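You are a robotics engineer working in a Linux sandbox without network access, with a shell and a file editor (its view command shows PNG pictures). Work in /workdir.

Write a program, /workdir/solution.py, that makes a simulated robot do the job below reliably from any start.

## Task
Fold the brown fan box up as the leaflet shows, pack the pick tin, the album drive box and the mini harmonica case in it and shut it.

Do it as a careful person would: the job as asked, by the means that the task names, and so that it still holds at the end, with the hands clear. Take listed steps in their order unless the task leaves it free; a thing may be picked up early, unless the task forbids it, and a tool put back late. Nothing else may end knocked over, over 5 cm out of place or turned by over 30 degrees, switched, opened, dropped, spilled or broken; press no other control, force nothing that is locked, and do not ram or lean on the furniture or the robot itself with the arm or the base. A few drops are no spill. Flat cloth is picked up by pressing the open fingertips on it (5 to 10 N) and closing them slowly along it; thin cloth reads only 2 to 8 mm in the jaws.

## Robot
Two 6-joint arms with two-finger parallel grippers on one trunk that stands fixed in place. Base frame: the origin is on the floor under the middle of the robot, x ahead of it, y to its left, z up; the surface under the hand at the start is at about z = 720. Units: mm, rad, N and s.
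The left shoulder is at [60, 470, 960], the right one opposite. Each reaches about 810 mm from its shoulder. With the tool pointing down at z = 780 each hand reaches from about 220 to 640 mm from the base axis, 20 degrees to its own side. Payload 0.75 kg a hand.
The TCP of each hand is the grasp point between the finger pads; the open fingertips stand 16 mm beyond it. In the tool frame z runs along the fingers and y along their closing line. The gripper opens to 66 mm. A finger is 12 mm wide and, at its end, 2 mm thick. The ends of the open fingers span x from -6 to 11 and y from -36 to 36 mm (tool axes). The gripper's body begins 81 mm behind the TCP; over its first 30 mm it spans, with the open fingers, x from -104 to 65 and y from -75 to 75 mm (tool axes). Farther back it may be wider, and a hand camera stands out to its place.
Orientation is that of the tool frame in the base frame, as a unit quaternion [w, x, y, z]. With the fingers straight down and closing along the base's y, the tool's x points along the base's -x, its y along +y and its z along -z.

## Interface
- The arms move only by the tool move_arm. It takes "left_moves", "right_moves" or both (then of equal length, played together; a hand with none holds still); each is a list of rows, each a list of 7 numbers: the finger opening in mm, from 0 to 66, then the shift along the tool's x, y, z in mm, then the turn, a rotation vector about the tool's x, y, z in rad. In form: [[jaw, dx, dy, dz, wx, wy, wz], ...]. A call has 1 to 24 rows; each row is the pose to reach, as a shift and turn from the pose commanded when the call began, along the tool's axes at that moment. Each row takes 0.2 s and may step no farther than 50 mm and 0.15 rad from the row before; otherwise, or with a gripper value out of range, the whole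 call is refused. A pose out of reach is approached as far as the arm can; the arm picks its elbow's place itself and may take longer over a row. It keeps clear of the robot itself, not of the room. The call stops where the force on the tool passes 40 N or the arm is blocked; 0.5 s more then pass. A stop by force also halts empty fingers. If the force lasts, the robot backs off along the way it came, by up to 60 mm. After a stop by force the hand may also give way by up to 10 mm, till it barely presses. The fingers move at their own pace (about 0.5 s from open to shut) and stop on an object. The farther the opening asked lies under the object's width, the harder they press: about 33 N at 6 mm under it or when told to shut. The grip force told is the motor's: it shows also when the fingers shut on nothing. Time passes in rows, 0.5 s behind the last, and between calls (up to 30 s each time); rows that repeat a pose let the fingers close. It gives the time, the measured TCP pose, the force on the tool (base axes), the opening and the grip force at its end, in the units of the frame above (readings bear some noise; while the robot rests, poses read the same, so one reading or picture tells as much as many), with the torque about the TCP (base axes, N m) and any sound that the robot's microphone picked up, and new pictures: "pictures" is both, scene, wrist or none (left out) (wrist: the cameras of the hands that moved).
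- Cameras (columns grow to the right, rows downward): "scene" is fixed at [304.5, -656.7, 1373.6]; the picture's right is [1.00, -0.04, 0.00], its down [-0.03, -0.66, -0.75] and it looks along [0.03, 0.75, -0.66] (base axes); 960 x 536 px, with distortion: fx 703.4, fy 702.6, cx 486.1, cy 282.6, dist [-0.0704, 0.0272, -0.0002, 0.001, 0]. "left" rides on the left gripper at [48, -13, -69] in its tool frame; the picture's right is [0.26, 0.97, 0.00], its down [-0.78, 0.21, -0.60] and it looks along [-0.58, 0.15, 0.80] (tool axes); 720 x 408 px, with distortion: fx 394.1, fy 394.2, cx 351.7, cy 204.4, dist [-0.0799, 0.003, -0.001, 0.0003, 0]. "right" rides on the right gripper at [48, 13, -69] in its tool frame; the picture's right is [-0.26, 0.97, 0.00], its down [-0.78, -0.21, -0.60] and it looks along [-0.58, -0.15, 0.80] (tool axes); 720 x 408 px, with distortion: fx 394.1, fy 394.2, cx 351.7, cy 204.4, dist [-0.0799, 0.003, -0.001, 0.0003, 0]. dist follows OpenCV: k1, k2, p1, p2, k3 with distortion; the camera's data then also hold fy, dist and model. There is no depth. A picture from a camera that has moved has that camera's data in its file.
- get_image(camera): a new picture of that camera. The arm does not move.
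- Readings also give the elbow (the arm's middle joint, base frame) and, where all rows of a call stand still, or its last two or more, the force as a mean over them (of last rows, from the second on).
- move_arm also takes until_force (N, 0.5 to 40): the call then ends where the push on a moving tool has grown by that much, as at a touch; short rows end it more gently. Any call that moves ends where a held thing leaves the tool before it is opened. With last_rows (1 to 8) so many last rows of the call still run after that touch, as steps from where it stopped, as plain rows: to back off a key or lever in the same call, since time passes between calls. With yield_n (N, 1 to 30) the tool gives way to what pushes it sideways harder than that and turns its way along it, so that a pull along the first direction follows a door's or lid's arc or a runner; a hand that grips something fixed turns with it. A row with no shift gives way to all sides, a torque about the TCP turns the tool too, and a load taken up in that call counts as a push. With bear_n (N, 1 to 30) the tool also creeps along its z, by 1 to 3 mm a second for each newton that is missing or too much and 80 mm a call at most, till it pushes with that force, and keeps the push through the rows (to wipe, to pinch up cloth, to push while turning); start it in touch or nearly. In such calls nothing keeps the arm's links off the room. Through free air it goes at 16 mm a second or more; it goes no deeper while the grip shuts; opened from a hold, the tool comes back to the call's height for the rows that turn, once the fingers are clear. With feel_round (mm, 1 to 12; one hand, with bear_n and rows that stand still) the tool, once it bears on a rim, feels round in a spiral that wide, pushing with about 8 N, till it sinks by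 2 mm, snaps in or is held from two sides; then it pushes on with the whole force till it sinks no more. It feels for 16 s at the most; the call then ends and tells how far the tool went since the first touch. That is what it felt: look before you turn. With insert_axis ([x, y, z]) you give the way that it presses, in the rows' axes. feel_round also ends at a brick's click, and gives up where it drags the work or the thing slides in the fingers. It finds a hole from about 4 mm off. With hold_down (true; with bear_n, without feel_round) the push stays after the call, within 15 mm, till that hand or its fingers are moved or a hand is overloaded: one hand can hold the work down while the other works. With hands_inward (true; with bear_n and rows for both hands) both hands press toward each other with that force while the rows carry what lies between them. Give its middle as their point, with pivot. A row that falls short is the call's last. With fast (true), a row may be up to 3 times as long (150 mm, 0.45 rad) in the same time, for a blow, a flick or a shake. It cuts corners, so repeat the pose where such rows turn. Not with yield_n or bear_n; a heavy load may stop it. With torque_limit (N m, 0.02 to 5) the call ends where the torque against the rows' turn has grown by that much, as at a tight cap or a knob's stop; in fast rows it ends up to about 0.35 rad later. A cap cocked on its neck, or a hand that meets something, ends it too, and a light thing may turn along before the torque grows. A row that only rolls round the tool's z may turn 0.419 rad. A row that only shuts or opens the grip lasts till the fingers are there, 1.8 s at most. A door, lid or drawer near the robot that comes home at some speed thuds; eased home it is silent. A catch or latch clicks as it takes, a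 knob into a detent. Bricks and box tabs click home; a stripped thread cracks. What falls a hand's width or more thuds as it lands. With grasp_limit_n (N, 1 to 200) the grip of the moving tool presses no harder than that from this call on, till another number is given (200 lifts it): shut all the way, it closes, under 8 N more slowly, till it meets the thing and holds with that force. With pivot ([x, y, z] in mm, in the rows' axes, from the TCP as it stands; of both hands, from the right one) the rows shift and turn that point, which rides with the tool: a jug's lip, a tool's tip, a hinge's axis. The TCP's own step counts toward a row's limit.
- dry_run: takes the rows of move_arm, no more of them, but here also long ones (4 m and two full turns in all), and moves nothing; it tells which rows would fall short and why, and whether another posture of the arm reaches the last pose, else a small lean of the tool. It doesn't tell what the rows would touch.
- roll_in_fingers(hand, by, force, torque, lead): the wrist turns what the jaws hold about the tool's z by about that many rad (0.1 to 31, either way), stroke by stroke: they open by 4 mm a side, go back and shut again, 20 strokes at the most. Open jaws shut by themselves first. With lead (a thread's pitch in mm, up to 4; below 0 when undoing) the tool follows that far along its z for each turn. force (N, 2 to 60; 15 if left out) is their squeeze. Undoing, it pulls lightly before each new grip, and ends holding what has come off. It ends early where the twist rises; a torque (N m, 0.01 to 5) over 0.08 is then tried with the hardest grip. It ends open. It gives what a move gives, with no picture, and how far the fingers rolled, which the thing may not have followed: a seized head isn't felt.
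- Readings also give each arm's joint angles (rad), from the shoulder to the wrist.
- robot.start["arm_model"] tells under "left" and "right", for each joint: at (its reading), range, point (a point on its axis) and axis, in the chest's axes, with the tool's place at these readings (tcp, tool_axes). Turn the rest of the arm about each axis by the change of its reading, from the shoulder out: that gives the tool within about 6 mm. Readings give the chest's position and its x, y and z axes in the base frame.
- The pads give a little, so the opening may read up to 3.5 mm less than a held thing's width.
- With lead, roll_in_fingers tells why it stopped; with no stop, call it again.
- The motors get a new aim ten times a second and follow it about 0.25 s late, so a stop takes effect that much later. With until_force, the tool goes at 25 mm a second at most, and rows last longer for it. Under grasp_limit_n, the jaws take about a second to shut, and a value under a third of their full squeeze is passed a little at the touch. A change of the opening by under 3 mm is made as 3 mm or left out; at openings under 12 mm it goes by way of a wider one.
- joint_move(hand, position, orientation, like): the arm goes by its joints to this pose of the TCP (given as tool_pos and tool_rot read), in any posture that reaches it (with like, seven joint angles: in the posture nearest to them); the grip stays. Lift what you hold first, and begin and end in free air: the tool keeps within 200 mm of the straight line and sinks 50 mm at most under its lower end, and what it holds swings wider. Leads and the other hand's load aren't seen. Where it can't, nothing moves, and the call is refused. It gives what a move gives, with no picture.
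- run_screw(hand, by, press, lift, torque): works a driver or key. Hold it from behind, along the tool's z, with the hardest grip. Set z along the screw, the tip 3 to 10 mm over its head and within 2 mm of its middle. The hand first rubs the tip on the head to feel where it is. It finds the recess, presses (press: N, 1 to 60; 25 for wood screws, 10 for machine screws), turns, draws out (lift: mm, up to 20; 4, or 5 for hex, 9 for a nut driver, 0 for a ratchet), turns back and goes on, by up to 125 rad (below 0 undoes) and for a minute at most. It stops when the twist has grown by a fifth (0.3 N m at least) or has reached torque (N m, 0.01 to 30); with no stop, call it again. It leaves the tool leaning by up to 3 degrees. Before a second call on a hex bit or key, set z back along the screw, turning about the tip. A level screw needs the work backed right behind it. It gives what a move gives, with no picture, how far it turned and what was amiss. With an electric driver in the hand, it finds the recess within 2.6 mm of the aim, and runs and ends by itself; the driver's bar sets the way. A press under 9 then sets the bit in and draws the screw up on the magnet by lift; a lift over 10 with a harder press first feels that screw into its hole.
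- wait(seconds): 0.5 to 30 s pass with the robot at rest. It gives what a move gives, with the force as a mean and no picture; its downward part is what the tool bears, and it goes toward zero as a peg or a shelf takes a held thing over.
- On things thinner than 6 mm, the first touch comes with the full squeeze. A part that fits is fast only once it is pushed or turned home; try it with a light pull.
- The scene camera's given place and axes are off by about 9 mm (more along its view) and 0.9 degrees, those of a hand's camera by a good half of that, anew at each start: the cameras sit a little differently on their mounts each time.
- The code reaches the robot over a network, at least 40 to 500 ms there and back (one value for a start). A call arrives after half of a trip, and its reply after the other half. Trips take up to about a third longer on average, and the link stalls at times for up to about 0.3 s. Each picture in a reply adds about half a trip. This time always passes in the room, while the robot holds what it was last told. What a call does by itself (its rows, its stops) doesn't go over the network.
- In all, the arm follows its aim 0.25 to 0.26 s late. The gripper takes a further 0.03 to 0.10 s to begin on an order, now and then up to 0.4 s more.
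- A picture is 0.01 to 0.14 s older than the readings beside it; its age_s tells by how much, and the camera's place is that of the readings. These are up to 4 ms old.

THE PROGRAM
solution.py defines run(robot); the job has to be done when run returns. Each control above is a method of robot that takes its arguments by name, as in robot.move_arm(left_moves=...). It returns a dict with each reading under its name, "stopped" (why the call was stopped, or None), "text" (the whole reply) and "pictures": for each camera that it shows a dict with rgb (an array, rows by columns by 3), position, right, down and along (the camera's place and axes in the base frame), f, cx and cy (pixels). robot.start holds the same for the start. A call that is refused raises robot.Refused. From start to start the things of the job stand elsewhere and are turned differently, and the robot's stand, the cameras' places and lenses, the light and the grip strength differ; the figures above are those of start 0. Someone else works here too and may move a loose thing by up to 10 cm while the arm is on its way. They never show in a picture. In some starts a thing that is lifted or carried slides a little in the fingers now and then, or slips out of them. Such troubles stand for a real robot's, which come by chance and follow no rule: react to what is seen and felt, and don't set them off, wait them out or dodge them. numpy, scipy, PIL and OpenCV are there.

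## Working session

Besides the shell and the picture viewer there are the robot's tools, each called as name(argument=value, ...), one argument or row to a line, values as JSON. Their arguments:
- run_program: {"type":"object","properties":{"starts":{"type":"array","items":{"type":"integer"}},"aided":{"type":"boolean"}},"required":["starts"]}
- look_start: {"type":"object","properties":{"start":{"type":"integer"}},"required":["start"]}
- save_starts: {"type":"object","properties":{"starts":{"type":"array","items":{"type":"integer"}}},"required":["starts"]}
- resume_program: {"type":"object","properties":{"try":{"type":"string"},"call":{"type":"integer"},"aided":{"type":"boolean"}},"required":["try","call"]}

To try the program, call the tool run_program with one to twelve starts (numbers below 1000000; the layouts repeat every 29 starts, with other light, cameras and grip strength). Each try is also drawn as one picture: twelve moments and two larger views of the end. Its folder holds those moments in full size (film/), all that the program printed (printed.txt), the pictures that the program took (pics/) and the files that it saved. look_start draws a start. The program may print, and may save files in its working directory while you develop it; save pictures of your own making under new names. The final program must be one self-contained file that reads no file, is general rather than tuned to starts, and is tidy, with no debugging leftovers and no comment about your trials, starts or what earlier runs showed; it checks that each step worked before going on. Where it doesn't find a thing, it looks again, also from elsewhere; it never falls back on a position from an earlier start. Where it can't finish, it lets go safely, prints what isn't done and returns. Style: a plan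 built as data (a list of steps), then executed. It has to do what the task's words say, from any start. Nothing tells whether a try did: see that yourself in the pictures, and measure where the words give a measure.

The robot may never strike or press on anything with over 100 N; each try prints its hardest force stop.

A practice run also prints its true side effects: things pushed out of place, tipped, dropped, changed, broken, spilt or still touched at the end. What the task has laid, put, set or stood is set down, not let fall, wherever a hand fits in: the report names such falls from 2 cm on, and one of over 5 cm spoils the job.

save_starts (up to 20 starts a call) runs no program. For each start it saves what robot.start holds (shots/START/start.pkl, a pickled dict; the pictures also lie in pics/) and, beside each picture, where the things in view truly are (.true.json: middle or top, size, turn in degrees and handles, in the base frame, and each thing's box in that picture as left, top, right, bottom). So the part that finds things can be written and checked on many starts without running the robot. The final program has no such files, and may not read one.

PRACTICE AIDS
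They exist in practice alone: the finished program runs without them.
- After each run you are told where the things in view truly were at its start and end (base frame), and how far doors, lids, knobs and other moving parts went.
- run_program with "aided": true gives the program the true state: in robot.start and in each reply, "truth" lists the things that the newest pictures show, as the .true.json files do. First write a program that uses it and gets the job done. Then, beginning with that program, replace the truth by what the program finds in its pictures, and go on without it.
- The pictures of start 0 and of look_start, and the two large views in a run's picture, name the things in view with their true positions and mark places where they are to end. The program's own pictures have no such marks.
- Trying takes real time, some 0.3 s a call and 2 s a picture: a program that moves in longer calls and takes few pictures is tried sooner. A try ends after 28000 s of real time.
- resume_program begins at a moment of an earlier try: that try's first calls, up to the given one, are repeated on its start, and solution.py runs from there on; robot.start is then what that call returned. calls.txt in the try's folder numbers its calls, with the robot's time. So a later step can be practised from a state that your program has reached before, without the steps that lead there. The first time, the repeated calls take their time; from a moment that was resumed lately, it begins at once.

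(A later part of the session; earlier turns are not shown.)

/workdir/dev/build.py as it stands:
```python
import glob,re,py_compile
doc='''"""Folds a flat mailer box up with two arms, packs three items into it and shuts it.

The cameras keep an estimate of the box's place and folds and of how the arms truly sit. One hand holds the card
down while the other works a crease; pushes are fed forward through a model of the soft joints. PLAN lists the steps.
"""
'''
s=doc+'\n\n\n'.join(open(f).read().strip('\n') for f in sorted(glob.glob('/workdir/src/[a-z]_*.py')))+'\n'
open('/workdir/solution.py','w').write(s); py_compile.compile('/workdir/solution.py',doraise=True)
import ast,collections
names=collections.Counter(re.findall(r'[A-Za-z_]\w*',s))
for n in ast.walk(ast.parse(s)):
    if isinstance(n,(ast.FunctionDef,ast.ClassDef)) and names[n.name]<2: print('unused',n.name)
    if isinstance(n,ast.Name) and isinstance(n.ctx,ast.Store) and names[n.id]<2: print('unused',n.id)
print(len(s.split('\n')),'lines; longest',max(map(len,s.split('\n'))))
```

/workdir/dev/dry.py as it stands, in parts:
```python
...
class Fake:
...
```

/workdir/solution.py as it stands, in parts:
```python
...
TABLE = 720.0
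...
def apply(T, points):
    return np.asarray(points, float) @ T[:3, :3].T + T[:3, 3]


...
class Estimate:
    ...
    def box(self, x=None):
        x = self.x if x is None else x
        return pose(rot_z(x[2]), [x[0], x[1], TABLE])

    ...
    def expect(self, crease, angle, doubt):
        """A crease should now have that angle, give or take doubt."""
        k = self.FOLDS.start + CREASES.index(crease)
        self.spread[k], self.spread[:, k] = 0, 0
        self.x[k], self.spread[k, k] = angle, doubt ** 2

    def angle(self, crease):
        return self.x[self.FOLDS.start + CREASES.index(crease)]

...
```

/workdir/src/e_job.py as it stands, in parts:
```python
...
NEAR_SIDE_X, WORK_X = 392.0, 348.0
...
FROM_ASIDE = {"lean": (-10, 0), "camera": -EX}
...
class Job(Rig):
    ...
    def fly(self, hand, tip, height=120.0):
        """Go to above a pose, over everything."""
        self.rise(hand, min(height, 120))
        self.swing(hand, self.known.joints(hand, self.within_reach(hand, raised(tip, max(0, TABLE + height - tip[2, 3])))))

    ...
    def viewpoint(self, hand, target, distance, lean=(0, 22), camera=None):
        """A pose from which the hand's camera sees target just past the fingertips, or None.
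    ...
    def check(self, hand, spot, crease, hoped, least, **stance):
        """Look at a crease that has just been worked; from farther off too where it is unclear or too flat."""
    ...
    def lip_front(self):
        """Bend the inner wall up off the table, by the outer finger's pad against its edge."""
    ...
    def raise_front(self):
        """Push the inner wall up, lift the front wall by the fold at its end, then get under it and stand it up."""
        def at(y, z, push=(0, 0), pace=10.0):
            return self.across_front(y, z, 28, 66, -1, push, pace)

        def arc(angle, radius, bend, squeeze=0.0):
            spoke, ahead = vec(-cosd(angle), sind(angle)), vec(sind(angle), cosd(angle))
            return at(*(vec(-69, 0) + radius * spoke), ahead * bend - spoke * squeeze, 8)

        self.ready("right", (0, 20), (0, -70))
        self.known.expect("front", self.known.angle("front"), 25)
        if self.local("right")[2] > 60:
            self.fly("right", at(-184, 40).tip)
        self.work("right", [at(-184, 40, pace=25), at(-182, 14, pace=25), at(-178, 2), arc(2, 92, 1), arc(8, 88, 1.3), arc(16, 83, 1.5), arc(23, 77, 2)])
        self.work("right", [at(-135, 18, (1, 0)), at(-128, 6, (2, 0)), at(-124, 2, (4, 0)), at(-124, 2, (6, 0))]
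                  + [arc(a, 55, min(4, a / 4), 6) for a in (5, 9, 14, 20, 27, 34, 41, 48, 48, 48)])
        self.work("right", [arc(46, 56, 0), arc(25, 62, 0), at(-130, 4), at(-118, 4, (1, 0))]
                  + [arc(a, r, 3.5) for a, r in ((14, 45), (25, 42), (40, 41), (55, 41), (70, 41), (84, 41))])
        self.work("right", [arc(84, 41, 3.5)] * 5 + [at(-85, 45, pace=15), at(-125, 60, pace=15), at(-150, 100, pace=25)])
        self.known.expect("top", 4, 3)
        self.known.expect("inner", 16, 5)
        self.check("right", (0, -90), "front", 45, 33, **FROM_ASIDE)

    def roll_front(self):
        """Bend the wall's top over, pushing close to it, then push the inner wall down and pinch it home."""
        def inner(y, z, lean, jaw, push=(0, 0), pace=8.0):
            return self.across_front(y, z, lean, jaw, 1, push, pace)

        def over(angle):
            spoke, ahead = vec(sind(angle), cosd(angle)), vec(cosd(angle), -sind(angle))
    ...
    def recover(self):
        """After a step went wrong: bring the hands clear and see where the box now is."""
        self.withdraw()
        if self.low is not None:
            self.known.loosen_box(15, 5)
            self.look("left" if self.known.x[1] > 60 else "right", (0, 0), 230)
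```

```bash
cd /workdir && for s in 97 99 1014 1015 1003 1006 96 98; do d=runs/103_start$s; echo "=== $s"; sed -n '/^== lip/,/^== front/p' $d/full.txt | grep -E "inner=|top=" | grep -v see | sed -E 's/ F\[[^]]*\]//; s/ w66//; s/  */ /g' | cut -c1-70 | tr '\n' ';'; echo; done; sed -n 195,245p runs/104_start1025/calls.txt | awk '{printf "%s %s %s; ", $1,$2,substr($4,1,5)}'; ls runs/104_start1025/film
```

```text
=== 97
196 r [ -2 -129 26] e[-2 1 -2] | inner=14 top=14 ;197 r [ -2 -127 28] e[-2 0 -2] | inner=16 ;198 r [ -2 -124 33] e[-2 1 1] | inner=23 top=16 ;199 r [ -2 -121 37] e[-2 3 2] | inner=29 ;200 r [ 0 -145 37] e[0 0 1] | inner=9 top=2 ;
=== 99
212 r [ -2 -131 25] e[-2 -1 -2] | inner=12 top=12 ;213 r [ -2 -129 28] e[-2 -2 -2] | inner=15 top=16 ;214 r [ -2 -127 31] e[-2 -1 -1] | inner=17 top=18 ;215 r [ -2 -124 35] e[-2 -1 0] | inner=22 ;216 r [ -2 -121 39] e[-2 0 1] | inner=28 ;217 r [ -1 -145 36] e[-1 0 -1] | inner=8 top=4 ;
=== 1014
174 r [ -5 -135 11] e[ -5 -5 -16] | inner=2 top=3 front=3 ;175 r [ -2 -131 22] e[-2 -2 -8] | inner=12 top=12 front=-0 ;176 r [ -2 -125 32] e[-2 1 0] | inner=22 top=15 ;177 r [ -1 -116 42] e[-1 9 7] | inner=43 top=10 ;178 r [ 0 -146 36] e[ 0 0 -1] | inner=17 top=-1 ;
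=== 1015
211 r [ -1 -132 20] e[-1 -3 -7] | inner=10 top=10 ;212 r [ -1 -130 25] e[-1 -3 -5] | inner=12 top=12 ;213 r [ -1 -127 31] e[-1 -1 -2] | inner=18 top=15 ;214 r [ -1 -124 36] e[-1 0 0] | inner=25 ;215 r [ 0 -145 35] e[ 0 -1 -1] | inner=8 top=-1 ;
=== 1003
196 r [ -3 -131 21] e[-3 -2 -6] | inner=11 top=11 ;197 r [ -3 -130 25] e[-3 -2 -5] | inner=14 top=13 ;198 r [ -4 -126 31] e[-4 -1 -2] | inner=20 top=15 ;199 r [ -3 -121 38] e[-3 3 2] | inner=31 ;200 r [ 0 -144 36] e[0 0 0] | inner=12 top=-1 ;
=== 1006
200 r [ -2 -132 21] e[-2 -2 -6] | inner=11 top=11 ;201 r [ -2 -130 25] e[-2 -1 -5] | inner=13 top=13 ;202 r [ -2 -124 34] e[-2 2 1] | inner=24 top=15 ;203 r [ -2 -113 45] e[-2 12 10] | inner=47 top=12 ;204 r [ -2 -147 36] e[-2 -1 -1] | inner=19 top=-1 ;
=== 96
205 r [ -2 -132 17] e[ -2 -2 -10] | inner=5 top=6 front=2 ;206 r [ -2 -130 23] e[-2 -2 -7] | inner=11 top=10 front=-0 ;207 r [ -2 -127 27] e[-2 -2 -6] | inner=14 top=13 ;208 r [ -2 -123 35] e[-2 1 0] | inner=24 top=15 ;209 r [ -1 -146 36] e[-1 -1 0] | inner=6 top=-1 ;
=== 98
218 r [ -2 -133 18] e[-2 -4 -9] | inner=9 top=9 ;219 r [ 0 -130 24] e[ 0 -3 -6] | inner=13 top=12 ;220 r [ 1 -127 31] e[ 1 -1 -2] | inner=19 top=15 ;221 r [ 0 -114 44] e[0 9 8] | inner=44 top=12 ;222 r [ 0 -145 36] e[ 0 0 -1] | inner=18 top=-1 ;
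195 351.7 move_; 196 354.1 joint; 197 356.5 move_; 198 358.7 move_; 199 361.4 move_; 200 362.4 move_; 201 363.4 move_; 202 364.8 move_; 203 368.6 move_; 204 372.3 move_; 205 377.1 move_; 206 379.9 move_; 207 381.7 joint; 208 382.5 move_; 209 384.0 joint; 210 384.8 move_; 211 386.1 joint; 212 388.2 joint; 213 389.0 joint; 214 391.2 move_; 215 393.1 joint; 216 395.5 joint; 217 396.3 move_; 218 399.1 joint; 219 401.2 joint; 220 403.7 move_; 221 406.0 joint; 222 406.7 move_; 223 409.4 joint; 224 413.2 move_; 225 417.2 move_; 226 422.0 move_; 227 424.8 move_; 228 426.5 joint; 229 427.3 move_; 230 428.8 joint; 231 429.5 move_; 232 430.7 joint; 233 432.8 joint; 234 433.6 joint; 235 435.8 move_; 236 437.7 joint; 237 440.1 joint; 238 440.8 move_; 239 443.6 joint; 240 445.7 joint; 241 448.3 move_; 242 450.5 joint; 243 451.3 move_; 244 453.9 joint; 245 457.7 move_; 00_0s.png
01_36s.png
02_57s.png
03_91s.png
04_116s.png
05_158s.png
06_196s.png
07_270s.png
08_337s.png
09_471s.png
10_554s.png
11_622s.png
```

```bash
cd /workdir && python - <<'E'
p='src/e_job.py'; s=open(p).read()
a='''        self.check("right", (0, -90), "front", 45, 33, **FROM_ASIDE)

    def roll_front'''
b='''        try:
            self.check("right", (0, -90), "front", 45, 33, **FROM_ASIDE)
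        except Failed:
            if self.known.angle("front") < 12:      # the finger needs a higher lip to get under
                self.lip_front()
            raise

    def roll_front'''
assert s.count(a)==1
open(p,'w').write(s.replace(a,b))
E
python dev/build.py && diff keep/solution_104.py solution.py; cp solution.py keep/solution_105.py; cp -r src keep/src_105
grep -h "FAILED lip\|FAILED front" runs/0[5-9]*/printed.txt | sed -E 's/[0-9]+ //' | cut -c1-70 | sort | uniq -c
for f in $(grep -l "FAILED lip.*slipped" runs/0[5-9]*/printed.txt); do echo $f $(grep -c "FAILED lip" $f) $(grep -c "== end" $f); done
cd dev && python - <<'E'
from dry import *
for by in (-60,60,140):
    r=Fake(); g=Job(r); r.g=g; g.known.x[:3]=WORK_X,by,0; g.flat_y=by; g.low=by-195; calls=[]
    def look(hand,spot,distance=170,cameras='',**st):
        tip=g.viewpoint(hand,apply(g.known.box(),(*spot,0)),distance,**st)
        if tip is not None: g.fly(hand,tip,tip[2,3]-TABLE)
        g.known.expect('front',0,1)
    g.look=look; lip=g.lip_front
    g.lip_front=lambda:(calls.append('lip'),lip(),calls.append('lip done'))
    try: g.raise_front()
    except Failed as e: print(by,calls,e)
    g.recover()
E
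```

```text
unused run
1712 lines; longest 153
1352c1352,1357
<         self.check("right", (0, -90), "front", 45, 33, **FROM_ASIDE)
---
>         try:
>             self.check("right", (0, -90), "front", 45, 33, **FROM_ASIDE)
>         except Failed:
>             if self.known.angle("front") < 12:      # the finger needs a higher lip to get under
>                 self.lip_front()
>             raise
      1 !! FAILED lip the arm was stopped: stopped in row 6 (right hand): the 
      1 !! FAILED lip the inner stands at degrees
-60 ['lip', 'lip done'] the front stands at 0 degrees
60 ['lip', 'lip done'] the front stands at 0 degrees
140 ['lip', 'lip done'] the front stands at 0 degrees
```

run_program(
  starts=[1036,1037,1038,1039,1040,1041,1042,1043,1044,1045,1046,1047],
)

```text
start 1036: the program ran to its end; ended at 867 s after 392 calls; force stops 0; side effects: none; picture: runs/105_start1036/film.png
truly, at the start (base frame, mm): brown fan box middle [442.0, 77.0, 721.0], turned -22.0 degrees; pick tin middle [325.0, -300.0, 732.0], turned -93.0 degrees; brown fan box inside top [443.0, 78.0, 723.0], turned -22.0 degrees; album drive box middle [399.0, -299.0, 733.0], turned -89.0 degrees; mini harmonica case middle [469.0, -297.0, 734.0], turned -85.0 degrees; brown fan box front wall middle [407.0, -10.0, 721.0], turned to -0.0 degrees (shut 90.0, open 0.0); brown fan box left side middle [340.0, 118.0, 721.0], turned to 0.0 degrees (shut 90.0, open 0.0); brown fan box wall top middle [396.0, -35.0, 721.0], turned to -0.0 degrees (shut 90.0, open 0.0); brown fan box left front ear middle [304.0, 30.0, 721.0], turned to -0.0 degrees (shut 90.0, open 0.0); brown fan box back wall middle [477.0, 163.0, 721.0], turned to -0.0 degrees (shut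 90.0, open 0.0); brown fan box inner wall middle [386.0, -60.0, 721.0], turned to 0.0 degrees (shut 90.0, open 0.0); brown fan box right side middle [544.0, 35.0, 721.0], turned to 0.0 degrees (shut 90.0, open 0.0); brown fan box left back ear middle [375.0, 204.0, 721.0], turned to 0.0 degrees (shut 90.0, open 0.0); brown fan box right front ear middle [508.0, -53.0, 721.0], turned to -0.0 degrees (shut 90.0, open 0.0); brown fan box right back ear middle [579.0, 121.0, 721.0], turned to 0.0 degrees (shut 90.0, open 0.0); brown fan box lid middle [510.0, 244.0, 721.0], turned to 0.0 degrees (shut 90.0, open 0.0)
truly, at the end (base frame, mm): tour t-shirt middle [370.0, 412.0, 757.0], its own corners (two of the hem, then the upper outer ends) [[360.0, 328.0, 722.0], [343.0, 420.0, 722.0], [471.0, 429.0, 721.0], [295.0, 355.0, 721.0]], the middle of its top edge [439.0, 500.0, 727.0], 17% lying open; folded tour t-shirt middle [431.0, -491.0, 772.0], turned -90.0 degrees; folded tour t-shirt middle [427.0, -489.0, 751.0], turned -89.0 degrees; folded tour t-shirt middle [427.0, -495.0, 730.0], turned -91.0 degrees; merchandise tray middle [397.0, -299.0, 725.0], turned -89.0 degrees; brown fan box wall top middle [358.0, -135.0, 770.0], turned to 82.9 degrees (shut 90.0, open 0.0); brown fan box front wall middle [358.0, -138.0, 746.0], turned to 89.4 degrees (shut 90.0, open 0.0); brown fan box inner wall middle [358.0, -131.0, 747.0], turned to 96.2 degrees (shut 90.0, open 0.0); brown fan box lid flap middle [358.0, -127.0, 750.0], turned to 87.3 degrees (shut 90.0, open 0.0)
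truly, parts that move: brown fan box front wall turns from 90 (shut) to 0 (open) degrees: -0 at the start, -0.1 to 90.5 on the way, 89.4 at the end; brown fan box left side turns from 90 (shut) to 0 (open) degrees: 0 at the start, 0 to 161.2 on the way, 90.6 at the end; brown fan box wall top turns from 90 (shut) to 0 (open) degrees: -0 at the start, -0.1 to 99.1 on the way, 82.9 at the end; brown fan box left front ear turns from 90 (shut) to 0 (open) degrees: -0 at the start, -78.9 to 161 on the way, 89.6 at the end; brown fan box back wall turns from 90 (shut) to 0 (open) degrees: -0 at the start, -1 to 90.6 on the way, 87.4 at the end; brown fan box inner wall turns from 90 (shut) to 0 (open) degrees: 0 at the start, 0 to 108.9 on the way, 96.2 at the end; brown fan box right side turns from 90 (shut) to 0 (open) degrees: 0 at the start, 0 to 160.8 on the way, 91.2 at the end; brown fan box left back ear turns from 90 (shut) to 0 (open) degrees: 0 at the start, -78.9 to 164.8 on the way, 89.5 at the end
The box is folded, packed and shut.

start 1037: the program ran to its end; ended at 887 s after 450 calls; force stops 0; side effects: none; picture: runs/105_start1037/film.png
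truly, at the start (base frame, mm): brown fan box middle [386.0, 259.0, 721.0], turned -157.0 degrees; pick tin middle [325.0, -160.0, 732.0], turned -89.0 degrees; brown fan box inside top [387.0, 257.0, 723.0], turned -157.0 degrees; album drive box middle [399.0, -153.0, 733.0], turned -84.0 degrees; mini harmonica case middle [468.0, -146.0, 734.0], turned -80.0 degrees; merchandise tray middle [397.0, -153.0, 725.0], turned -84.0 degrees; folded tour t-shirt middle [431.0, -341.0, 772.0], turned -90.0 degrees; folded tour t-shirt middle [427.0, -339.0, 751.0], turned -89.0 degrees; brown fan box lid flap middle [491.0, 15.0, 721.0], turned to 0.0 degrees (shut 90.0, open 0.0); folded tour t-shirt middle [427.0, -345.0, 730.0], turned -91.0 degrees; brown fan box right lid wing middle [367.0, 50.0, 721.0], turned to 0.0 degrees (shut 90.0, open 0.0); brown fan box right side middle [285.0, 215.0, 721.0], turned to 0.0 degrees (shut 90.0, open 0.0); brown fan box back wall middle [423.0, 173.0, 721.0], turned to -0.0 degrees (shut 90.0, open 0.0); brown fan box front wall middle [349.0, 344.0, 721.0], turned to -0.0 degrees (shut 90.0, open 0.0); brown fan box right back ear middle [321.0, 130.0, 721.0], turned to 0.0 degrees (shut 90.0, open 0.0); brown fan box right front ear middle [247.0, 302.0, 721.0], turned to -0.0 degrees (shut 90.0, open 0.0)
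truly, at the end (base frame, mm): brown fan box middle [354.0, -17.0, 721.0], turned 0.0 degrees; brown fan box inside top [354.0, -15.0, 723.0], turned 0.0 degrees; folded tour t-shirt middle [431.0, -341.0, 772.0], turned -90.0 degrees; folded tour t-shirt middle [427.0, -339.0, 751.0], turned -89.0 degrees; tour t-shirt middle [370.0, 562.0, 757.0], its own corners (two of the hem, then the upper outer ends) [[360.0, 478.0, 722.0], [343.0, 570.0, 722.0], [471.0, 579.0, 721.0], [295.0, 505.0, 721.0]], the middle of its top edge [439.0, 650.0, 727.0], 17% lying open; folded tour t-shirt middle [427.0, -345.0, 730.0], turned -91.0 degrees; merchandise tray middle [397.0, -153.0, 725.0], turned -84.0 degrees; brown fan box wall top middle [354.0, -83.0, 770.0], turned to 90.0 degrees (shut 90.0, open 0.0)
truly, parts that move: brown fan box lid flap turns from 90 (shut) to 0 (open) degrees: 0 at the start, 0 to 138 on the way, 86.6 at the end; brown fan box right lid wing turns from 90 (shut) to 0 (open) degrees: 0 at the start, -0.1 to 172 on the way, 103.1 at the end; brown fan box right side turns from 90 (shut) to 0 (open) degrees: 0 at the start, 0 to 160.4 on the way, 90.5 at the end; brown fan box back wall turns from 90 (shut) to 0 (open) degrees: -0 at the start, -0.9 to 90.5 on the way, 87.6 at the end; brown fan box front wall turns from 90 (shut) to 0 (open) degrees: -0 at the start, -0.1 to 90.5 on the way, 89.4 at the end; brown fan box right back ear turns from 90 (shut) to 0 (open) degrees: 0 at the start, -76.9 to 154.1 on the way, 89.5 at the end; brown fan box right front ear turns from 90 (shut) to 0 (open) degrees: -0 at the start, -76.9 to 158.3 on the way, 89.6 at the end; brown fan box inner wall turns from 90 (shut) to 0 (open) degrees: 0 at the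 start, 0 to 109.3 on the way, 89.2 at the end
The box is folded, packed and shut.

start 1038: the program ran to its end; ended at 799 s after 418 calls; force stops 0; side effects: none; picture: runs/105_start1038/film.png
truly, at the start (base frame, mm): brown fan box middle [447.0, 211.0, 721.0], turned 173.0 degrees; pick tin middle [328.0, -153.0, 732.0], turned -95.0 degrees; brown fan box inside top [446.0, 209.0, 723.0], turned 173.0 degrees; album drive box middle [402.0, -154.0, 733.0], turned -90.0 degrees; mini harmonica case middle [472.0, -154.0, 734.0], turned -86.0 degrees; merchandise tray middle [400.0, -154.0, 725.0], turned -90.0 degrees; brown fan box lid flap middle [413.0, -52.0, 721.0], turned to 0.0 degrees (shut 90.0, open 0.0); folded tour t-shirt middle [431.0, -341.0, 772.0], turned -90.0 degrees; brown fan box right side middle [337.0, 225.0, 721.0], turned to 0.0 degrees (shut 90.0, open 0.0); folded tour t-shirt middle [427.0, -339.0, 751.0], turned -89.0 degrees; brown fan box right back ear middle [325.0, 133.0, 721.0], turned to 0.0 degrees (shut 90.0, open 0.0); brown fan box right lid wing middle [324.0, 41.0, 721.0], turned to 0.0 degrees (shut 90.0, open 0.0); brown fan box right front ear middle [349.0, 319.0, 721.0], turned to -0.0 degrees (shut 90.0, open 0.0); brown fan box back wall middle [435.0, 118.0, 721.0], turned to -0.0 degrees (shut 90.0, open 0.0); brown fan box lid middle [424.0, 31.0, 721.0], turned to 0.0 degrees (shut 90.0, open 0.0); brown fan box front wall middle [458.0, 303.0, 721.0], turned to -0.0 degrees (shut 90.0, open 0.0)
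truly, at the end (base frame, mm): brown fan box middle [350.0, -14.0, 721.0], turned 0.0 degrees; brown fan box inside top [350.0, -13.0, 723.0], turned 0.0 degrees; folded tour t-shirt middle [431.0, -341.0, 772.0], turned -90.0 degrees; folded tour t-shirt middle [427.0, -339.0, 751.0], turned -89.0 degrees; tour t-shirt middle [370.0, 562.0, 757.0], its own corners (two of the hem, then the upper outer ends) [[360.0, 478.0, 722.0], [343.0, 570.0, 722.0], [471.0, 579.0, 721.0], [295.0, 505.0, 721.0]], the middle of its top edge [439.0, 650.0, 727.0], 17% lying open; folded tour t-shirt middle [427.0, -345.0, 730.0], turned -91.0 degrees; merchandise tray middle [400.0, -154.0, 725.0], turned -90.0 degrees; brown fan box wall top middle [350.0, -80.0, 770.0], turned to 83.6 degrees (shut 90.0, open 0.0)
truly, parts that move: brown fan box lid flap turns from 90 (shut) to 0 (open) degrees: 0 at the start, 0 to 137 on the way, 86.6 at the end; brown fan box right side turns from 90 (shut) to 0 (open) degrees: 0 at the start, 0 to 160.6 on the way, 89.8 at the end; brown fan box right back ear turns from 90 (shut) to 0 (open) degrees: 0 at the start, -77.7 to 153.9 on the way, 89.4 at the end; brown fan box right lid wing turns from 90 (shut) to 0 (open) degrees: 0 at the start, 0 to 172 on the way, 103 at the end; brown fan box right front ear turns from 90 (shut) to 0 (open) degrees: -0 at the start, -77.7 to 154.3 on the way, 89.6 at the end; brown fan box back wall turns from 90 (shut) to 0 (open) degrees: -0 at the start, -1.2 to 90.5 on the way, 87.5 at the end; brown fan box lid turns from 90 (shut) to 0 (open) degrees: 0 at the start, -0.4 to 93 on the way, 93 at the end; brown fan box front wall turns from 90 (shut) to 0 (open) degrees: -0 at the start, -0.2 to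 90.4 on the way, 89.4 at the end
The box is folded, packed and shut.

start 1039: the program ran to its end; ended at 823 s after 444 calls; force stops 0; side effects: none; picture: runs/105_start1039/film.png
truly, at the start (base frame, mm): brown fan box middle [433.0, 235.0, 721.0], turned 136.0 degrees; pick tin middle [276.0, -204.0, 732.0], turned -94.0 degrees; brown fan box inside top [432.0, 234.0, 723.0], turned 136.0 degrees; album drive box middle [350.0, -204.0, 733.0], turned -90.0 degrees; mini harmonica case middle [420.0, -203.0, 734.0], turned -85.0 degrees; merchandise tray middle [348.0, -204.0, 725.0], turned -90.0 degrees; brown fan box lid middle [307.0, 105.0, 721.0], turned to 0.0 degrees (shut 90.0, open 0.0); brown fan box left lid wing middle [377.0, 33.0, 721.0], turned to 0.0 degrees (shut 90.0, open 0.0); brown fan box lid flap middle [249.0, 45.0, 721.0], turned to 0.0 degrees (shut 90.0, open 0.0); brown fan box back wall middle [368.0, 168.0, 721.0], turned to -0.0 degrees (shut 90.0, open 0.0); brown fan box left back ear middle [448.0, 92.0, 721.0], turned to 0.0 degrees (shut 90.0, open 0.0); folded tour t-shirt middle [431.0, -391.0, 772.0], turned -90.0 degrees; folded tour t-shirt middle [427.0, -389.0, 751.0], turned -89.0 degrees; brown fan box right lid wing middle [233.0, 172.0, 721.0], turned to 0.0 degrees (shut 90.0, open 0.0); brown fan box right back ear middle [289.0, 245.0, 721.0], turned to 0.0 degrees (shut 90.0, open 0.0); folded tour t-shirt middle [427.0, -395.0, 730.0], turned -91.0 degrees
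truly, at the end (base frame, mm): folded tour t-shirt middle [431.0, -391.0, 772.0], turned -90.0 degrees; tour t-shirt middle [370.0, 512.0, 757.0], its own corners (two of the hem, then the upper outer ends) [[360.0, 428.0, 722.0], [343.0, 520.0, 722.0], [471.0, 529.0, 721.0], [295.0, 455.0, 721.0]], the middle of its top edge [439.0, 600.0, 727.0], 17% lying open; folded tour t-shirt middle [427.0, -389.0, 751.0], turned -89.0 degrees; folded tour t-shirt middle [427.0, -395.0, 730.0], turned -91.0 degrees; merchandise tray middle [348.0, -204.0, 725.0], turned -90.0 degrees; brown fan box wall top middle [351.0, -100.0, 770.0], turned to 86.5 degrees (shut 90.0, open 0.0); brown fan box inner wall middle [351.0, -97.0, 746.0], turned to 92.6 degrees (shut 90.0, open 0.0); brown fan box lid flap middle [351.0, -92.0, 744.0], turned to 84.6 degrees (shut 90.0, open 0.0)
truly, parts that move: brown fan box lid turns from 90 (shut) to 0 (open) degrees: 0 at the start, -0.3 to 95.1 on the way, 95.1 at the end; brown fan box left lid wing turns from 90 (shut) to 0 (open) degrees: 0 at the start, 0 to 172 on the way, 103 at the end; brown fan box lid flap turns from 90 (shut) to 0 (open) degrees: 0 at the start, 0 to 128.9 on the way, 84.6 at the end; brown fan box back wall turns from 90 (shut) to 0 (open) degrees: -0 at the start, -0.8 to 90.5 on the way, 87.6 at the end; brown fan box left back ear turns from 90 (shut) to 0 (open) degrees: 0 at the start, -78.9 to 155.8 on the way, 89.4 at the end; brown fan box right lid wing turns from 90 (shut) to 0 (open) degrees: 0 at the start, 0 to 172 on the way, 102.9 at the end; brown fan box right back ear turns from 90 (shut) to 0 (open) degrees: 0 at the start, -77.8 to 157.3 on the way, 89.4 at the end; brown fan box right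 front ear turns from 90 (shut) to 0 (open) degrees: -0 at the start, -77.9 to 151.6 on the way, 89.6 at the end
The box is folded, packed and shut.

start 1040: the program ran to its end; ended at 1042 s after 495 calls; force stops 0; side effects: none; picture: runs/105_start1040/film.png
truly, at the start (base frame, mm): brown fan box middle [402.0, 183.0, 721.0], turned -167.0 degrees; pick tin middle [549.0, -166.0, 732.0], turned 113.0 degrees; brown fan box inside top [402.0, 181.0, 723.0], turned -167.0 degrees; album drive box middle [483.0, -200.0, 733.0], turned 117.0 degrees; mini harmonica case middle [421.0, -232.0, 734.0], turned 121.0 degrees; folded tour t-shirt middle [431.0, -441.0, 772.0], turned -90.0 degrees; folded tour t-shirt middle [427.0, -439.0, 751.0], turned -89.0 degrees; folded tour t-shirt middle [427.0, -445.0, 730.0], turned -91.0 degrees; merchandise tray middle [485.0, -199.0, 725.0], turned 117.0 degrees; brown fan box right back ear middle [316.0, 67.0, 721.0], turned to 0.0 degrees (shut 90.0, open 0.0); brown fan box right side middle [294.0, 157.0, 721.0], turned to 0.0 degrees (shut 90.0, open 0.0); brown fan box back wall middle [423.0, 92.0, 721.0], turned to -0.0 degrees (shut 90.0, open 0.0); brown fan box right lid wing middle [347.0, -20.0, 721.0], turned to 0.0 degrees (shut 90.0, open 0.0); brown fan box lid middle [444.0, 6.0, 721.0], turned to 0.0 degrees (shut 90.0, open 0.0); brown fan box right front ear middle [272.0, 249.0, 721.0], turned to -0.0 degrees (shut 90.0, open 0.0); brown fan box front wall middle [380.0, 273.0, 721.0], turned to -0.0 degrees (shut 90.0, open 0.0)
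truly, at the end (base frame, mm): folded tour t-shirt middle [431.0, -441.0, 772.0], turned -90.0 degrees; tour t-shirt middle [370.0, 464.0, 756.0], its own corners (two of the hem, then the upper outer ends) [[360.0, 378.0, 722.0], [343.0, 470.0, 722.0], [471.0, 479.0, 721.0], [295.0, 405.0, 721.0]], the middle of its top edge [439.0, 550.0, 727.0], 17% lying open; folded tour t-shirt middle [427.0, -439.0, 751.0], turned -89.0 degrees; folded tour t-shirt middle [427.0, -445.0, 730.0], turned -91.0 degrees; brown fan box wall top middle [365.0, -119.0, 770.0], turned to 84.6 degrees (shut 90.0, open 0.0); merchandise tray middle [485.0, -199.0, 725.0], turned 117.0 degrees; brown fan box inner wall middle [365.0, -115.0, 747.0], turned to 94.7 degrees (shut 90.0, open 0.0); brown fan box lid flap middle [364.0, -111.0, 751.0], turned to 87.3 degrees (shut 90.0, open 0.0)
truly, parts that move: brown fan box right back ear turns from 90 (shut) to 0 (open) degrees: 0 at the start, -77.3 to 156.6 on the way, 89.5 at the end; brown fan box right side turns from 90 (shut) to 0 (open) degrees: 0 at the start, -0.1 to 160.5 on the way, 91.3 at the end; brown fan box back wall turns from 90 (shut) to 0 (open) degrees: -0 at the start, -0.8 to 90.5 on the way, 87.4 at the end; brown fan box right lid wing turns from 90 (shut) to 0 (open) degrees: 0 at the start, 0 to 172 on the way, 103.1 at the end; brown fan box lid turns from 90 (shut) to 0 (open) degrees: 0 at the start, -0.6 to 92.2 on the way, 92.2 at the end; brown fan box right front ear turns from 90 (shut) to 0 (open) degrees: -0 at the start, -77.3 to 161.8 on the way, 89.6 at the end; brown fan box front wall turns from 90 (shut) to 0 (open) degrees: -0 at the start, -0.1 to 90.5 on the way, 89.4 at the end; brown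 fan box lid flap turns from 90 (shut) to 0 (open) degrees: 0 at the start, 0 to 137.6 on the way, 87.3 at the end
The box is folded, packed and shut.

start 1041: the program ran to its end; ended at 859 s after 442 calls; force stops 0; side effects: none; picture: runs/105_start1041/film.png
truly, at the start (base frame, mm): brown fan box middle [368.0, 176.0, 722.0], turned -153.0 degrees; pick tin middle [517.0, -233.0, 732.0], turned 79.0 degrees; brown fan box inside top [369.0, 175.0, 723.0], turned -153.0 degrees; album drive box middle [444.0, -225.0, 733.0], turned 84.0 degrees; mini harmonica case middle [374.0, -217.0, 734.0], turned 88.0 degrees; merchandise tray middle [446.0, -225.0, 725.0], turned 83.0 degrees; brown fan box right side middle [270.0, 125.0, 722.0], turned to -0.0 degrees (shut 90.0, open 0.0); brown fan box right back ear middle [313.0, 43.0, 722.0], turned to 0.2 degrees (shut 90.0, open 0.0); brown fan box back wall middle [411.0, 94.0, 722.0], turned to 0.2 degrees (shut 90.0, open 0.0); brown fan box right lid wing middle [364.0, -33.0, 722.0], turned to -0.0 degrees (shut 90.0, open 0.0); brown fan box right front ear middle [226.0, 210.0, 722.0], turned to -0.0 degrees (shut 90.0, open 0.0); brown fan box front wall middle [325.0, 259.0, 722.0], turned to 0.2 degrees (shut 90.0, open 0.0); brown fan box lid flap middle [490.0, -59.0, 722.0], turned to -0.0 degrees (shut 90.0, open 0.0); brown fan box lid middle [451.0, 16.0, 722.0], turned to 0.1 degrees (shut 90.0, open 0.0); folded tour t-shirt middle [431.0, -441.0, 772.0], turned -90.0 degrees; brown fan box wall top middle [312.0, 283.0, 723.0], turned to 0.0 degrees (shut 90.0, open 0.0)
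truly, at the end (base frame, mm): folded tour t-shirt middle [431.0, -441.0, 772.0], turned -90.0 degrees; tour t-shirt middle [368.0, 481.0, 749.0], its own corners (two of the hem, then the upper outer ends) [[376.0, 378.0, 722.0], [349.0, 478.0, 721.0], [476.0, 485.0, 721.0], [299.0, 411.0, 721.0]], the middle of its top edge [439.0, 563.0, 725.0], 18% lying open; folded tour t-shirt middle [427.0, -439.0, 751.0], turned -89.0 degrees; folded tour t-shirt middle [427.0, -445.0, 730.0], turned -91.0 degrees; merchandise tray middle [446.0, -225.0, 725.0], turned 83.0 degrees; brown fan box wall top middle [362.0, -110.0, 770.0], turned to 89.2 degrees (shut 90.0, open 0.0); brown fan box front wall middle [363.0, -114.0, 746.0], turned to 89.4 degrees (shut 90.0, open 0.0); brown fan box inner wall middle [362.0, -107.0, 746.0], turned to 90.5 degrees (shut 90.0, open 0.0); brown fan box lid flap middle [362.0, -102.0, 750.0], turned to 86.6 degrees (shut 90.0, open 0.0)
truly, parts that move: brown fan box right side turns from 90 (shut) to 0 (open) degrees: -0 at the start, -0 to 160.6 on the way, 90.3 at the end; brown fan box right back ear turns from 90 (shut) to 0 (open) degrees: 0.2 at the start, -77.8 to 155 on the way, 89.4 at the end; brown fan box back wall turns from 90 (shut) to 0 (open) degrees: 0.2 at the start, -0.8 to 90.5 on the way, 87.4 at the end; brown fan box right lid wing turns from 90 (shut) to 0 (open) degrees: -0 at the start, -0.1 to 172 on the way, 102.9 at the end; brown fan box right front ear turns from 90 (shut) to 0 (open) degrees: -0 at the start, -77.8 to 156.8 on the way, 89.6 at the end; brown fan box front wall turns from 90 (shut) to 0 (open) degrees: 0.2 at the start, -0.1 to 90.5 on the way, 89.4 at the end; brown fan box lid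 flap turns from 90 (shut) to 0 (open) degrees: -0 at the start, -0 to 131.9 on the way, 86.6 at the end; brown fan box lid turns from 90 (shut) to 0 (open) degrees: 0.1 at the start, -0.3 to 92.4 on the way, 92.4 at the end
The box is folded, packed and shut.

start 1042: the program ran to its end; ended at 788 s after 419 calls; force stops 0; side effects: none; picture: runs/105_start1042/film.png
truly, at the start (base frame, mm): brown fan box middle [392.0, 176.0, 721.0], turned 19.0 degrees; pick tin middle [276.0, -145.0, 732.0], turned -98.0 degrees; brown fan box inside top [392.0, 177.0, 723.0], turned 19.0 degrees; album drive box middle [350.0, -150.0, 733.0], turned -94.0 degrees; mini harmonica case middle [420.0, -155.0, 734.0], turned -89.0 degrees; folded tour t-shirt middle [381.0, -341.0, 772.0], turned -90.0 degrees; folded tour t-shirt middle [377.0, -339.0, 751.0], turned -89.0 degrees; merchandise tray middle [348.0, -150.0, 725.0], turned -94.0 degrees; folded tour t-shirt middle [377.0, -345.0, 730.0], turned -91.0 degrees; brown fan box left side middle [287.0, 140.0, 721.0], turned to 0.0 degrees (shut 90.0, open 0.0); brown fan box left back ear middle [258.0, 228.0, 721.0], turned to 0.0 degrees (shut 90.0, open 0.0); brown fan box left front ear middle [318.0, 50.0, 721.0], turned to -0.0 degrees (shut 90.0, open 0.0); brown fan box front wall middle [422.0, 87.0, 721.0], turned to -0.0 degrees (shut 90.0, open 0.0); brown fan box back wall middle [362.0, 264.0, 721.0], turned to -0.0 degrees (shut 90.0, open 0.0); brown fan box wall top middle [431.0, 61.0, 721.0], turned to -0.0 degrees (shut 90.0, open 0.0); brown fan box inner wall middle [440.0, 36.0, 721.0], turned to 0.0 degrees (shut 90.0, open 0.0)
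truly, at the end (base frame, mm): brown fan box middle [351.0, -16.0, 721.0], turned -1.0 degrees; pick tin middle [393.0, -15.0, 731.0], turned -94.0 degrees; brown fan box inside top [351.0, -14.0, 723.0], turned -1.0 degrees; album drive box middle [347.0, -9.0, 732.0], turned -89.0 degrees; folded tour t-shirt middle [381.0, -341.0, 772.0], turned -90.0 degrees; folded tour t-shirt middle [377.0, -339.0, 751.0], turned -89.0 degrees; tour t-shirt middle [320.0, 563.0, 757.0], its own corners (two of the hem, then the upper outer ends) [[310.0, 478.0, 722.0], [293.0, 570.0, 722.0], [421.0, 579.0, 721.0], [245.0, 505.0, 721.0]], the middle of its top edge [389.0, 650.0, 727.0], 17% lying open; folded tour t-shirt middle [377.0, -345.0, 730.0], turned -91.0 degrees; merchandise tray middle [348.0, -150.0, 725.0], turned -94.0 degrees; brown fan box wall top middle [350.0, -82.0, 770.0], turned to 88.0 degrees (shut 90.0, open 0.0)
truly, parts that move: brown fan box left side turns from 90 (shut) to 0 (open) degrees: 0 at the start, 0 to 160.7 on the way, 91.1 at the end; brown fan box left back ear turns from 90 (shut) to 0 (open) degrees: 0 at the start, -77.9 to 160.1 on the way, 89.5 at the end; brown fan box left front ear turns from 90 (shut) to 0 (open) degrees: -0 at the start, -78 to 164.9 on the way, 89.6 at the end; brown fan box front wall turns from 90 (shut) to 0 (open) degrees: -0 at the start, -0.1 to 90.4 on the way, 89.4 at the end; brown fan box back wall turns from 90 (shut) to 0 (open) degrees: -0 at the start, -0.8 to 90.5 on the way, 87.4 at the end; brown fan box wall top turns from 90 (shut) to 0 (open) degrees: -0 at the start, -0.9 to 98.1 on the way, 88 at the end; brown fan box inner wall turns from 90 (shut) to 0 (open) degrees: 0 at the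 start, 0 to 109.4 on the way, 91.5 at the end; brown fan box lid flap turns from 90 (shut) to 0 (open) degrees: 0 at the start, 0 to 139.3 on the way, 86.8 at the end
The box is folded, packed and shut.

start 1043: the program ran to its end; ended at 701 s after 385 calls; force stops 0; side effects: none; picture: runs/105_start1043/film.png
truly, at the start (base frame, mm): brown fan box middle [463.0, 245.0, 722.0], turned -14.0 degrees; pick tin middle [518.0, -114.0, 732.0], turned 100.0 degrees; brown fan box inside top [464.0, 246.0, 723.0], turned -14.0 degrees; album drive box middle [446.0, -133.0, 733.0], turned 105.0 degrees; mini harmonica case middle [378.0, -150.0, 734.0], turned 109.0 degrees; merchandise tray middle [448.0, -132.0, 725.0], turned 104.0 degrees; folded tour t-shirt middle [431.0, -341.0, 772.0], turned -90.0 degrees; folded tour t-shirt middle [427.0, -339.0, 751.0], turned -89.0 degrees; folded tour t-shirt middle [427.0, -345.0, 730.0], turned -91.0 degrees; brown fan box left front ear middle [333.0, 179.0, 722.0], turned to -0.0 degrees (shut 90.0, open 0.0); brown fan box left side middle [356.0, 271.0, 722.0], turned to -0.0 degrees (shut 90.0, open 0.0); brown fan box front wall middle [441.0, 154.0, 722.0], turned to -0.0 degrees (shut 90.0, open 0.0); brown fan box wall top middle [434.0, 128.0, 722.0], turned to 0.0 degrees (shut 90.0, open 0.0); brown fan box inner wall middle [428.0, 101.0, 722.0], turned to 0.0 degrees (shut 90.0, open 0.0); brown fan box left back ear middle [378.0, 361.0, 721.0], turned to 0.0 degrees (shut 90.0, open 0.0); brown fan box back wall middle [485.0, 335.0, 721.0], turned to 0.0 degrees (shut 90.0, open 0.0)
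truly, at the end (base frame, mm): brown fan box middle [354.0, 11.0, 721.0], turned 0.0 degrees; brown fan box inside top [354.0, 13.0, 723.0], turned 0.0 degrees; folded tour t-shirt middle [431.0, -341.0, 772.0], turned -90.0 degrees; tour t-shirt middle [370.0, 563.0, 757.0], its own corners (two of the hem, then the upper outer ends) [[361.0, 478.0, 722.0], [343.0, 570.0, 722.0], [471.0, 579.0, 721.0], [295.0, 505.0, 721.0]], the middle of its top edge [439.0, 650.0, 727.0], 17% lying open; folded tour t-shirt middle [427.0, -345.0, 730.0], turned -91.0 degrees; merchandise tray middle [448.0, -132.0, 725.0], turned 104.0 degrees
truly, parts that move: brown fan box left front ear turns from 90 (shut) to 0 (open) degrees: -0 at the start, -78.1 to 166.4 on the way, 89.6 at the end; brown fan box left side turns from 90 (shut) to 0 (open) degrees: -0 at the start, -0 to 160.7 on the way, 89.7 at the end; brown fan box front wall turns from 90 (shut) to 0 (open) degrees: -0 at the start, -0.1 to 90.5 on the way, 89.4 at the end; brown fan box wall top turns from 90 (shut) to 0 (open) degrees: 0 at the start, -0.6 to 98.9 on the way, 83.4 at the end; brown fan box inner wall turns from 90 (shut) to 0 (open) degrees: 0 at the start, 0 to 108.8 on the way, 95.9 at the end; brown fan box left back ear turns from 90 (shut) to 0 (open) degrees: 0 at the start, -78 to 159.2 on the way, 89.4 at the end; brown fan box back wall turns from 90 (shut) to 0 (open) degrees: 0 at the start, -1 to 90.5 on the way, 87.4 at the end; brown fan box left lid wing turns from 90 (shut) to 0 (open) degrees: -0 at the start, -0 to 172 on the way, 102.9 at the end
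The box is folded, packed and shut.

start 1044: the program ran to its end; ended at 849 s after 438 calls; force stops 0; side effects: none; picture: runs/105_start1044/film.png
truly, at the start (base frame, mm): brown fan box middle [345.0, 195.0, 721.0], turned 152.0 degrees; pick tin middle [312.0, -200.0, 732.0], turned -94.0 degrees; brown fan box inside top [344.0, 193.0, 723.0], turned 152.0 degrees; album drive box middle [386.0, -200.0, 733.0], turned -90.0 degrees; mini harmonica case middle [456.0, -200.0, 734.0], turned -86.0 degrees; merchandise tray middle [384.0, -200.0, 725.0], turned -90.0 degrees; brown fan box back wall middle [301.0, 113.0, 721.0], turned to -0.0 degrees (shut 90.0, open 0.0); brown fan box left back ear middle [398.0, 61.0, 721.0], turned to 0.0 degrees (shut 90.0, open 0.0); brown fan box left side middle [443.0, 143.0, 721.0], turned to -0.0 degrees (shut 90.0, open 0.0); brown fan box lid middle [259.0, 35.0, 721.0], turned to -0.0 degrees (shut 90.0, open 0.0); brown fan box left lid wing middle [346.0, -15.0, 721.0], turned to 0.0 degrees (shut 90.0, open 0.0); folded tour t-shirt middle [431.0, -391.0, 772.0], turned -90.0 degrees; brown fan box right side middle [248.0, 247.0, 721.0], turned to 0.0 degrees (shut 90.0, open 0.0); folded tour t-shirt middle [427.0, -389.0, 751.0], turned -89.0 degrees; brown fan box front wall middle [389.0, 277.0, 721.0], turned to -0.0 degrees (shut 90.0, open 0.0); brown fan box lid flap middle [220.0, -38.0, 721.0], turned to 0.0 degrees (shut 90.0, open 0.0)
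truly, at the end (base frame, mm): folded tour t-shirt middle [431.0, -391.0, 772.0], turned -90.0 degrees; tour t-shirt middle [370.0, 512.0, 757.0], its own corners (two of the hem, then the upper outer ends) [[360.0, 428.0, 722.0], [343.0, 520.0, 722.0], [471.0, 529.0, 721.0], [295.0, 455.0, 721.0]], the middle of its top edge [439.0, 600.0, 727.0], 17% lying open; folded tour t-shirt middle [427.0, -389.0, 751.0], turned -89.0 degrees; folded tour t-shirt middle [427.0, -395.0, 730.0], turned -91.0 degrees; merchandise tray middle [384.0, -200.0, 725.0], turned -90.0 degrees; brown fan box lid flap middle [360.0, -89.0, 748.0], turned to 85.6 degrees (shut 90.0, open 0.0)
truly, parts that move: brown fan box back wall turns from 90 (shut) to 0 (open) degrees: -0 at the start, -0.7 to 90.5 on the way, 87.5 at the end; brown fan box left back ear turns from 90 (shut) to 0 (open) degrees: 0 at the start, -78.4 to 160.9 on the way, 89.4 at the end; brown fan box left side turns from 90 (shut) to 0 (open) degrees: -0 at the start, -0 to 160.8 on the way, 89.7 at the end; brown fan box lid turns from 90 (shut) to 0 (open) degrees: -0 at the start, -0.5 to 93.2 on the way, 93.2 at the end; brown fan box left lid wing turns from 90 (shut) to 0 (open) degrees: 0 at the start, 0 to 172 on the way, 103 at the end; brown fan box right side turns from 90 (shut) to 0 (open) degrees: 0 at the start, 0 to 160.6 on the way, 91.4 at the end; brown fan box front wall turns from 90 (shut) to 0 (open) degrees: -0 at the start, -0.1 to 90.4 on the way, 89.4 at the end; brown fan box lid flap turns from 90 (shut) to 0 (open) degrees: 0 at the start, 0 to 133.9 on the way, 85.6 at the end
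The box is folded, packed and shut.

start 1045: the program ran to its end; ended at 793 s after 428 calls; force stops 0; side effects: none; picture: runs/105_start1045/film.png
truly, at the start (base frame, mm): brown fan box middle [326.0, 45.0, 721.0], turned -152.0 degrees; pick tin middle [307.0, -354.0, 732.0], turned -93.0 degrees; brown fan box inside top [327.0, 44.0, 723.0], turned -152.0 degrees; album drive box middle [381.0, -351.0, 733.0], turned -88.0 degrees; mini harmonica case middle [451.0, -349.0, 734.0], turned -84.0 degrees; merchandise tray middle [379.0, -352.0, 725.0], turned -88.0 degrees; brown fan box back wall middle [370.0, -37.0, 721.0], turned to -0.0 degrees (shut 90.0, open 0.0); brown fan box left side middle [423.0, 97.0, 721.0], turned to 0.0 degrees (shut 90.0, open 0.0); brown fan box left back ear middle [467.0, 16.0, 721.0], turned to 0.0 degrees (shut 90.0, open 0.0); brown fan box front wall middle [282.0, 127.0, 721.0], turned to -0.0 degrees (shut 90.0, open 0.0); brown fan box right side middle [228.0, -7.0, 721.0], turned to 0.0 degrees (shut 90.0, open 0.0); brown fan box right back ear middle [272.0, -89.0, 721.0], turned to 0.0 degrees (shut 90.0, open 0.0); folded tour t-shirt middle [431.0, -541.0, 772.0], turned -90.0 degrees; brown fan box wall top middle [269.0, 151.0, 721.0], turned to -0.0 degrees (shut 90.0, open 0.0); brown fan box lid middle [412.0, -115.0, 721.0], turned to -0.0 degrees (shut 90.0, open 0.0); brown fan box right lid wing middle [325.0, -165.0, 721.0], turned to 0.0 degrees (shut 90.0, open 0.0)
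truly, at the end (base frame, mm): tour t-shirt middle [370.0, 362.0, 757.0], its own corners (two of the hem, then the upper outer ends) [[360.0, 278.0, 722.0], [343.0, 370.0, 722.0], [471.0, 379.0, 721.0], [295.0, 305.0, 721.0]], the middle of its top edge [439.0, 450.0, 727.0], 17% lying open; folded tour t-shirt middle [431.0, -541.0, 772.0], turned -90.0 degrees; folded tour t-shirt middle [427.0, -539.0, 751.0], turned -89.0 degrees; merchandise tray middle [379.0, -352.0, 725.0], turned -88.0 degrees; folded tour t-shirt middle [427.0, -545.0, 730.0], turned -91.0 degrees; brown fan box wall top middle [351.0, -156.0, 770.0], turned to 86.4 degrees (shut 90.0, open 0.0); brown fan box front wall middle [351.0, -159.0, 746.0], turned to 89.4 degrees (shut 90.0, open 0.0); brown fan box inner wall middle [351.0, -152.0, 746.0], turned to 92.7 degrees (shut 90.0, open 0.0); brown fan box lid flap middle [351.0, -148.0, 749.0], turned to 86.7 degrees (shut 90.0, open 0.0); brown fan box lid middle [349.0, -83.0, 769.0], turned to 93.0 degrees (shut 90.0, open 0.0)
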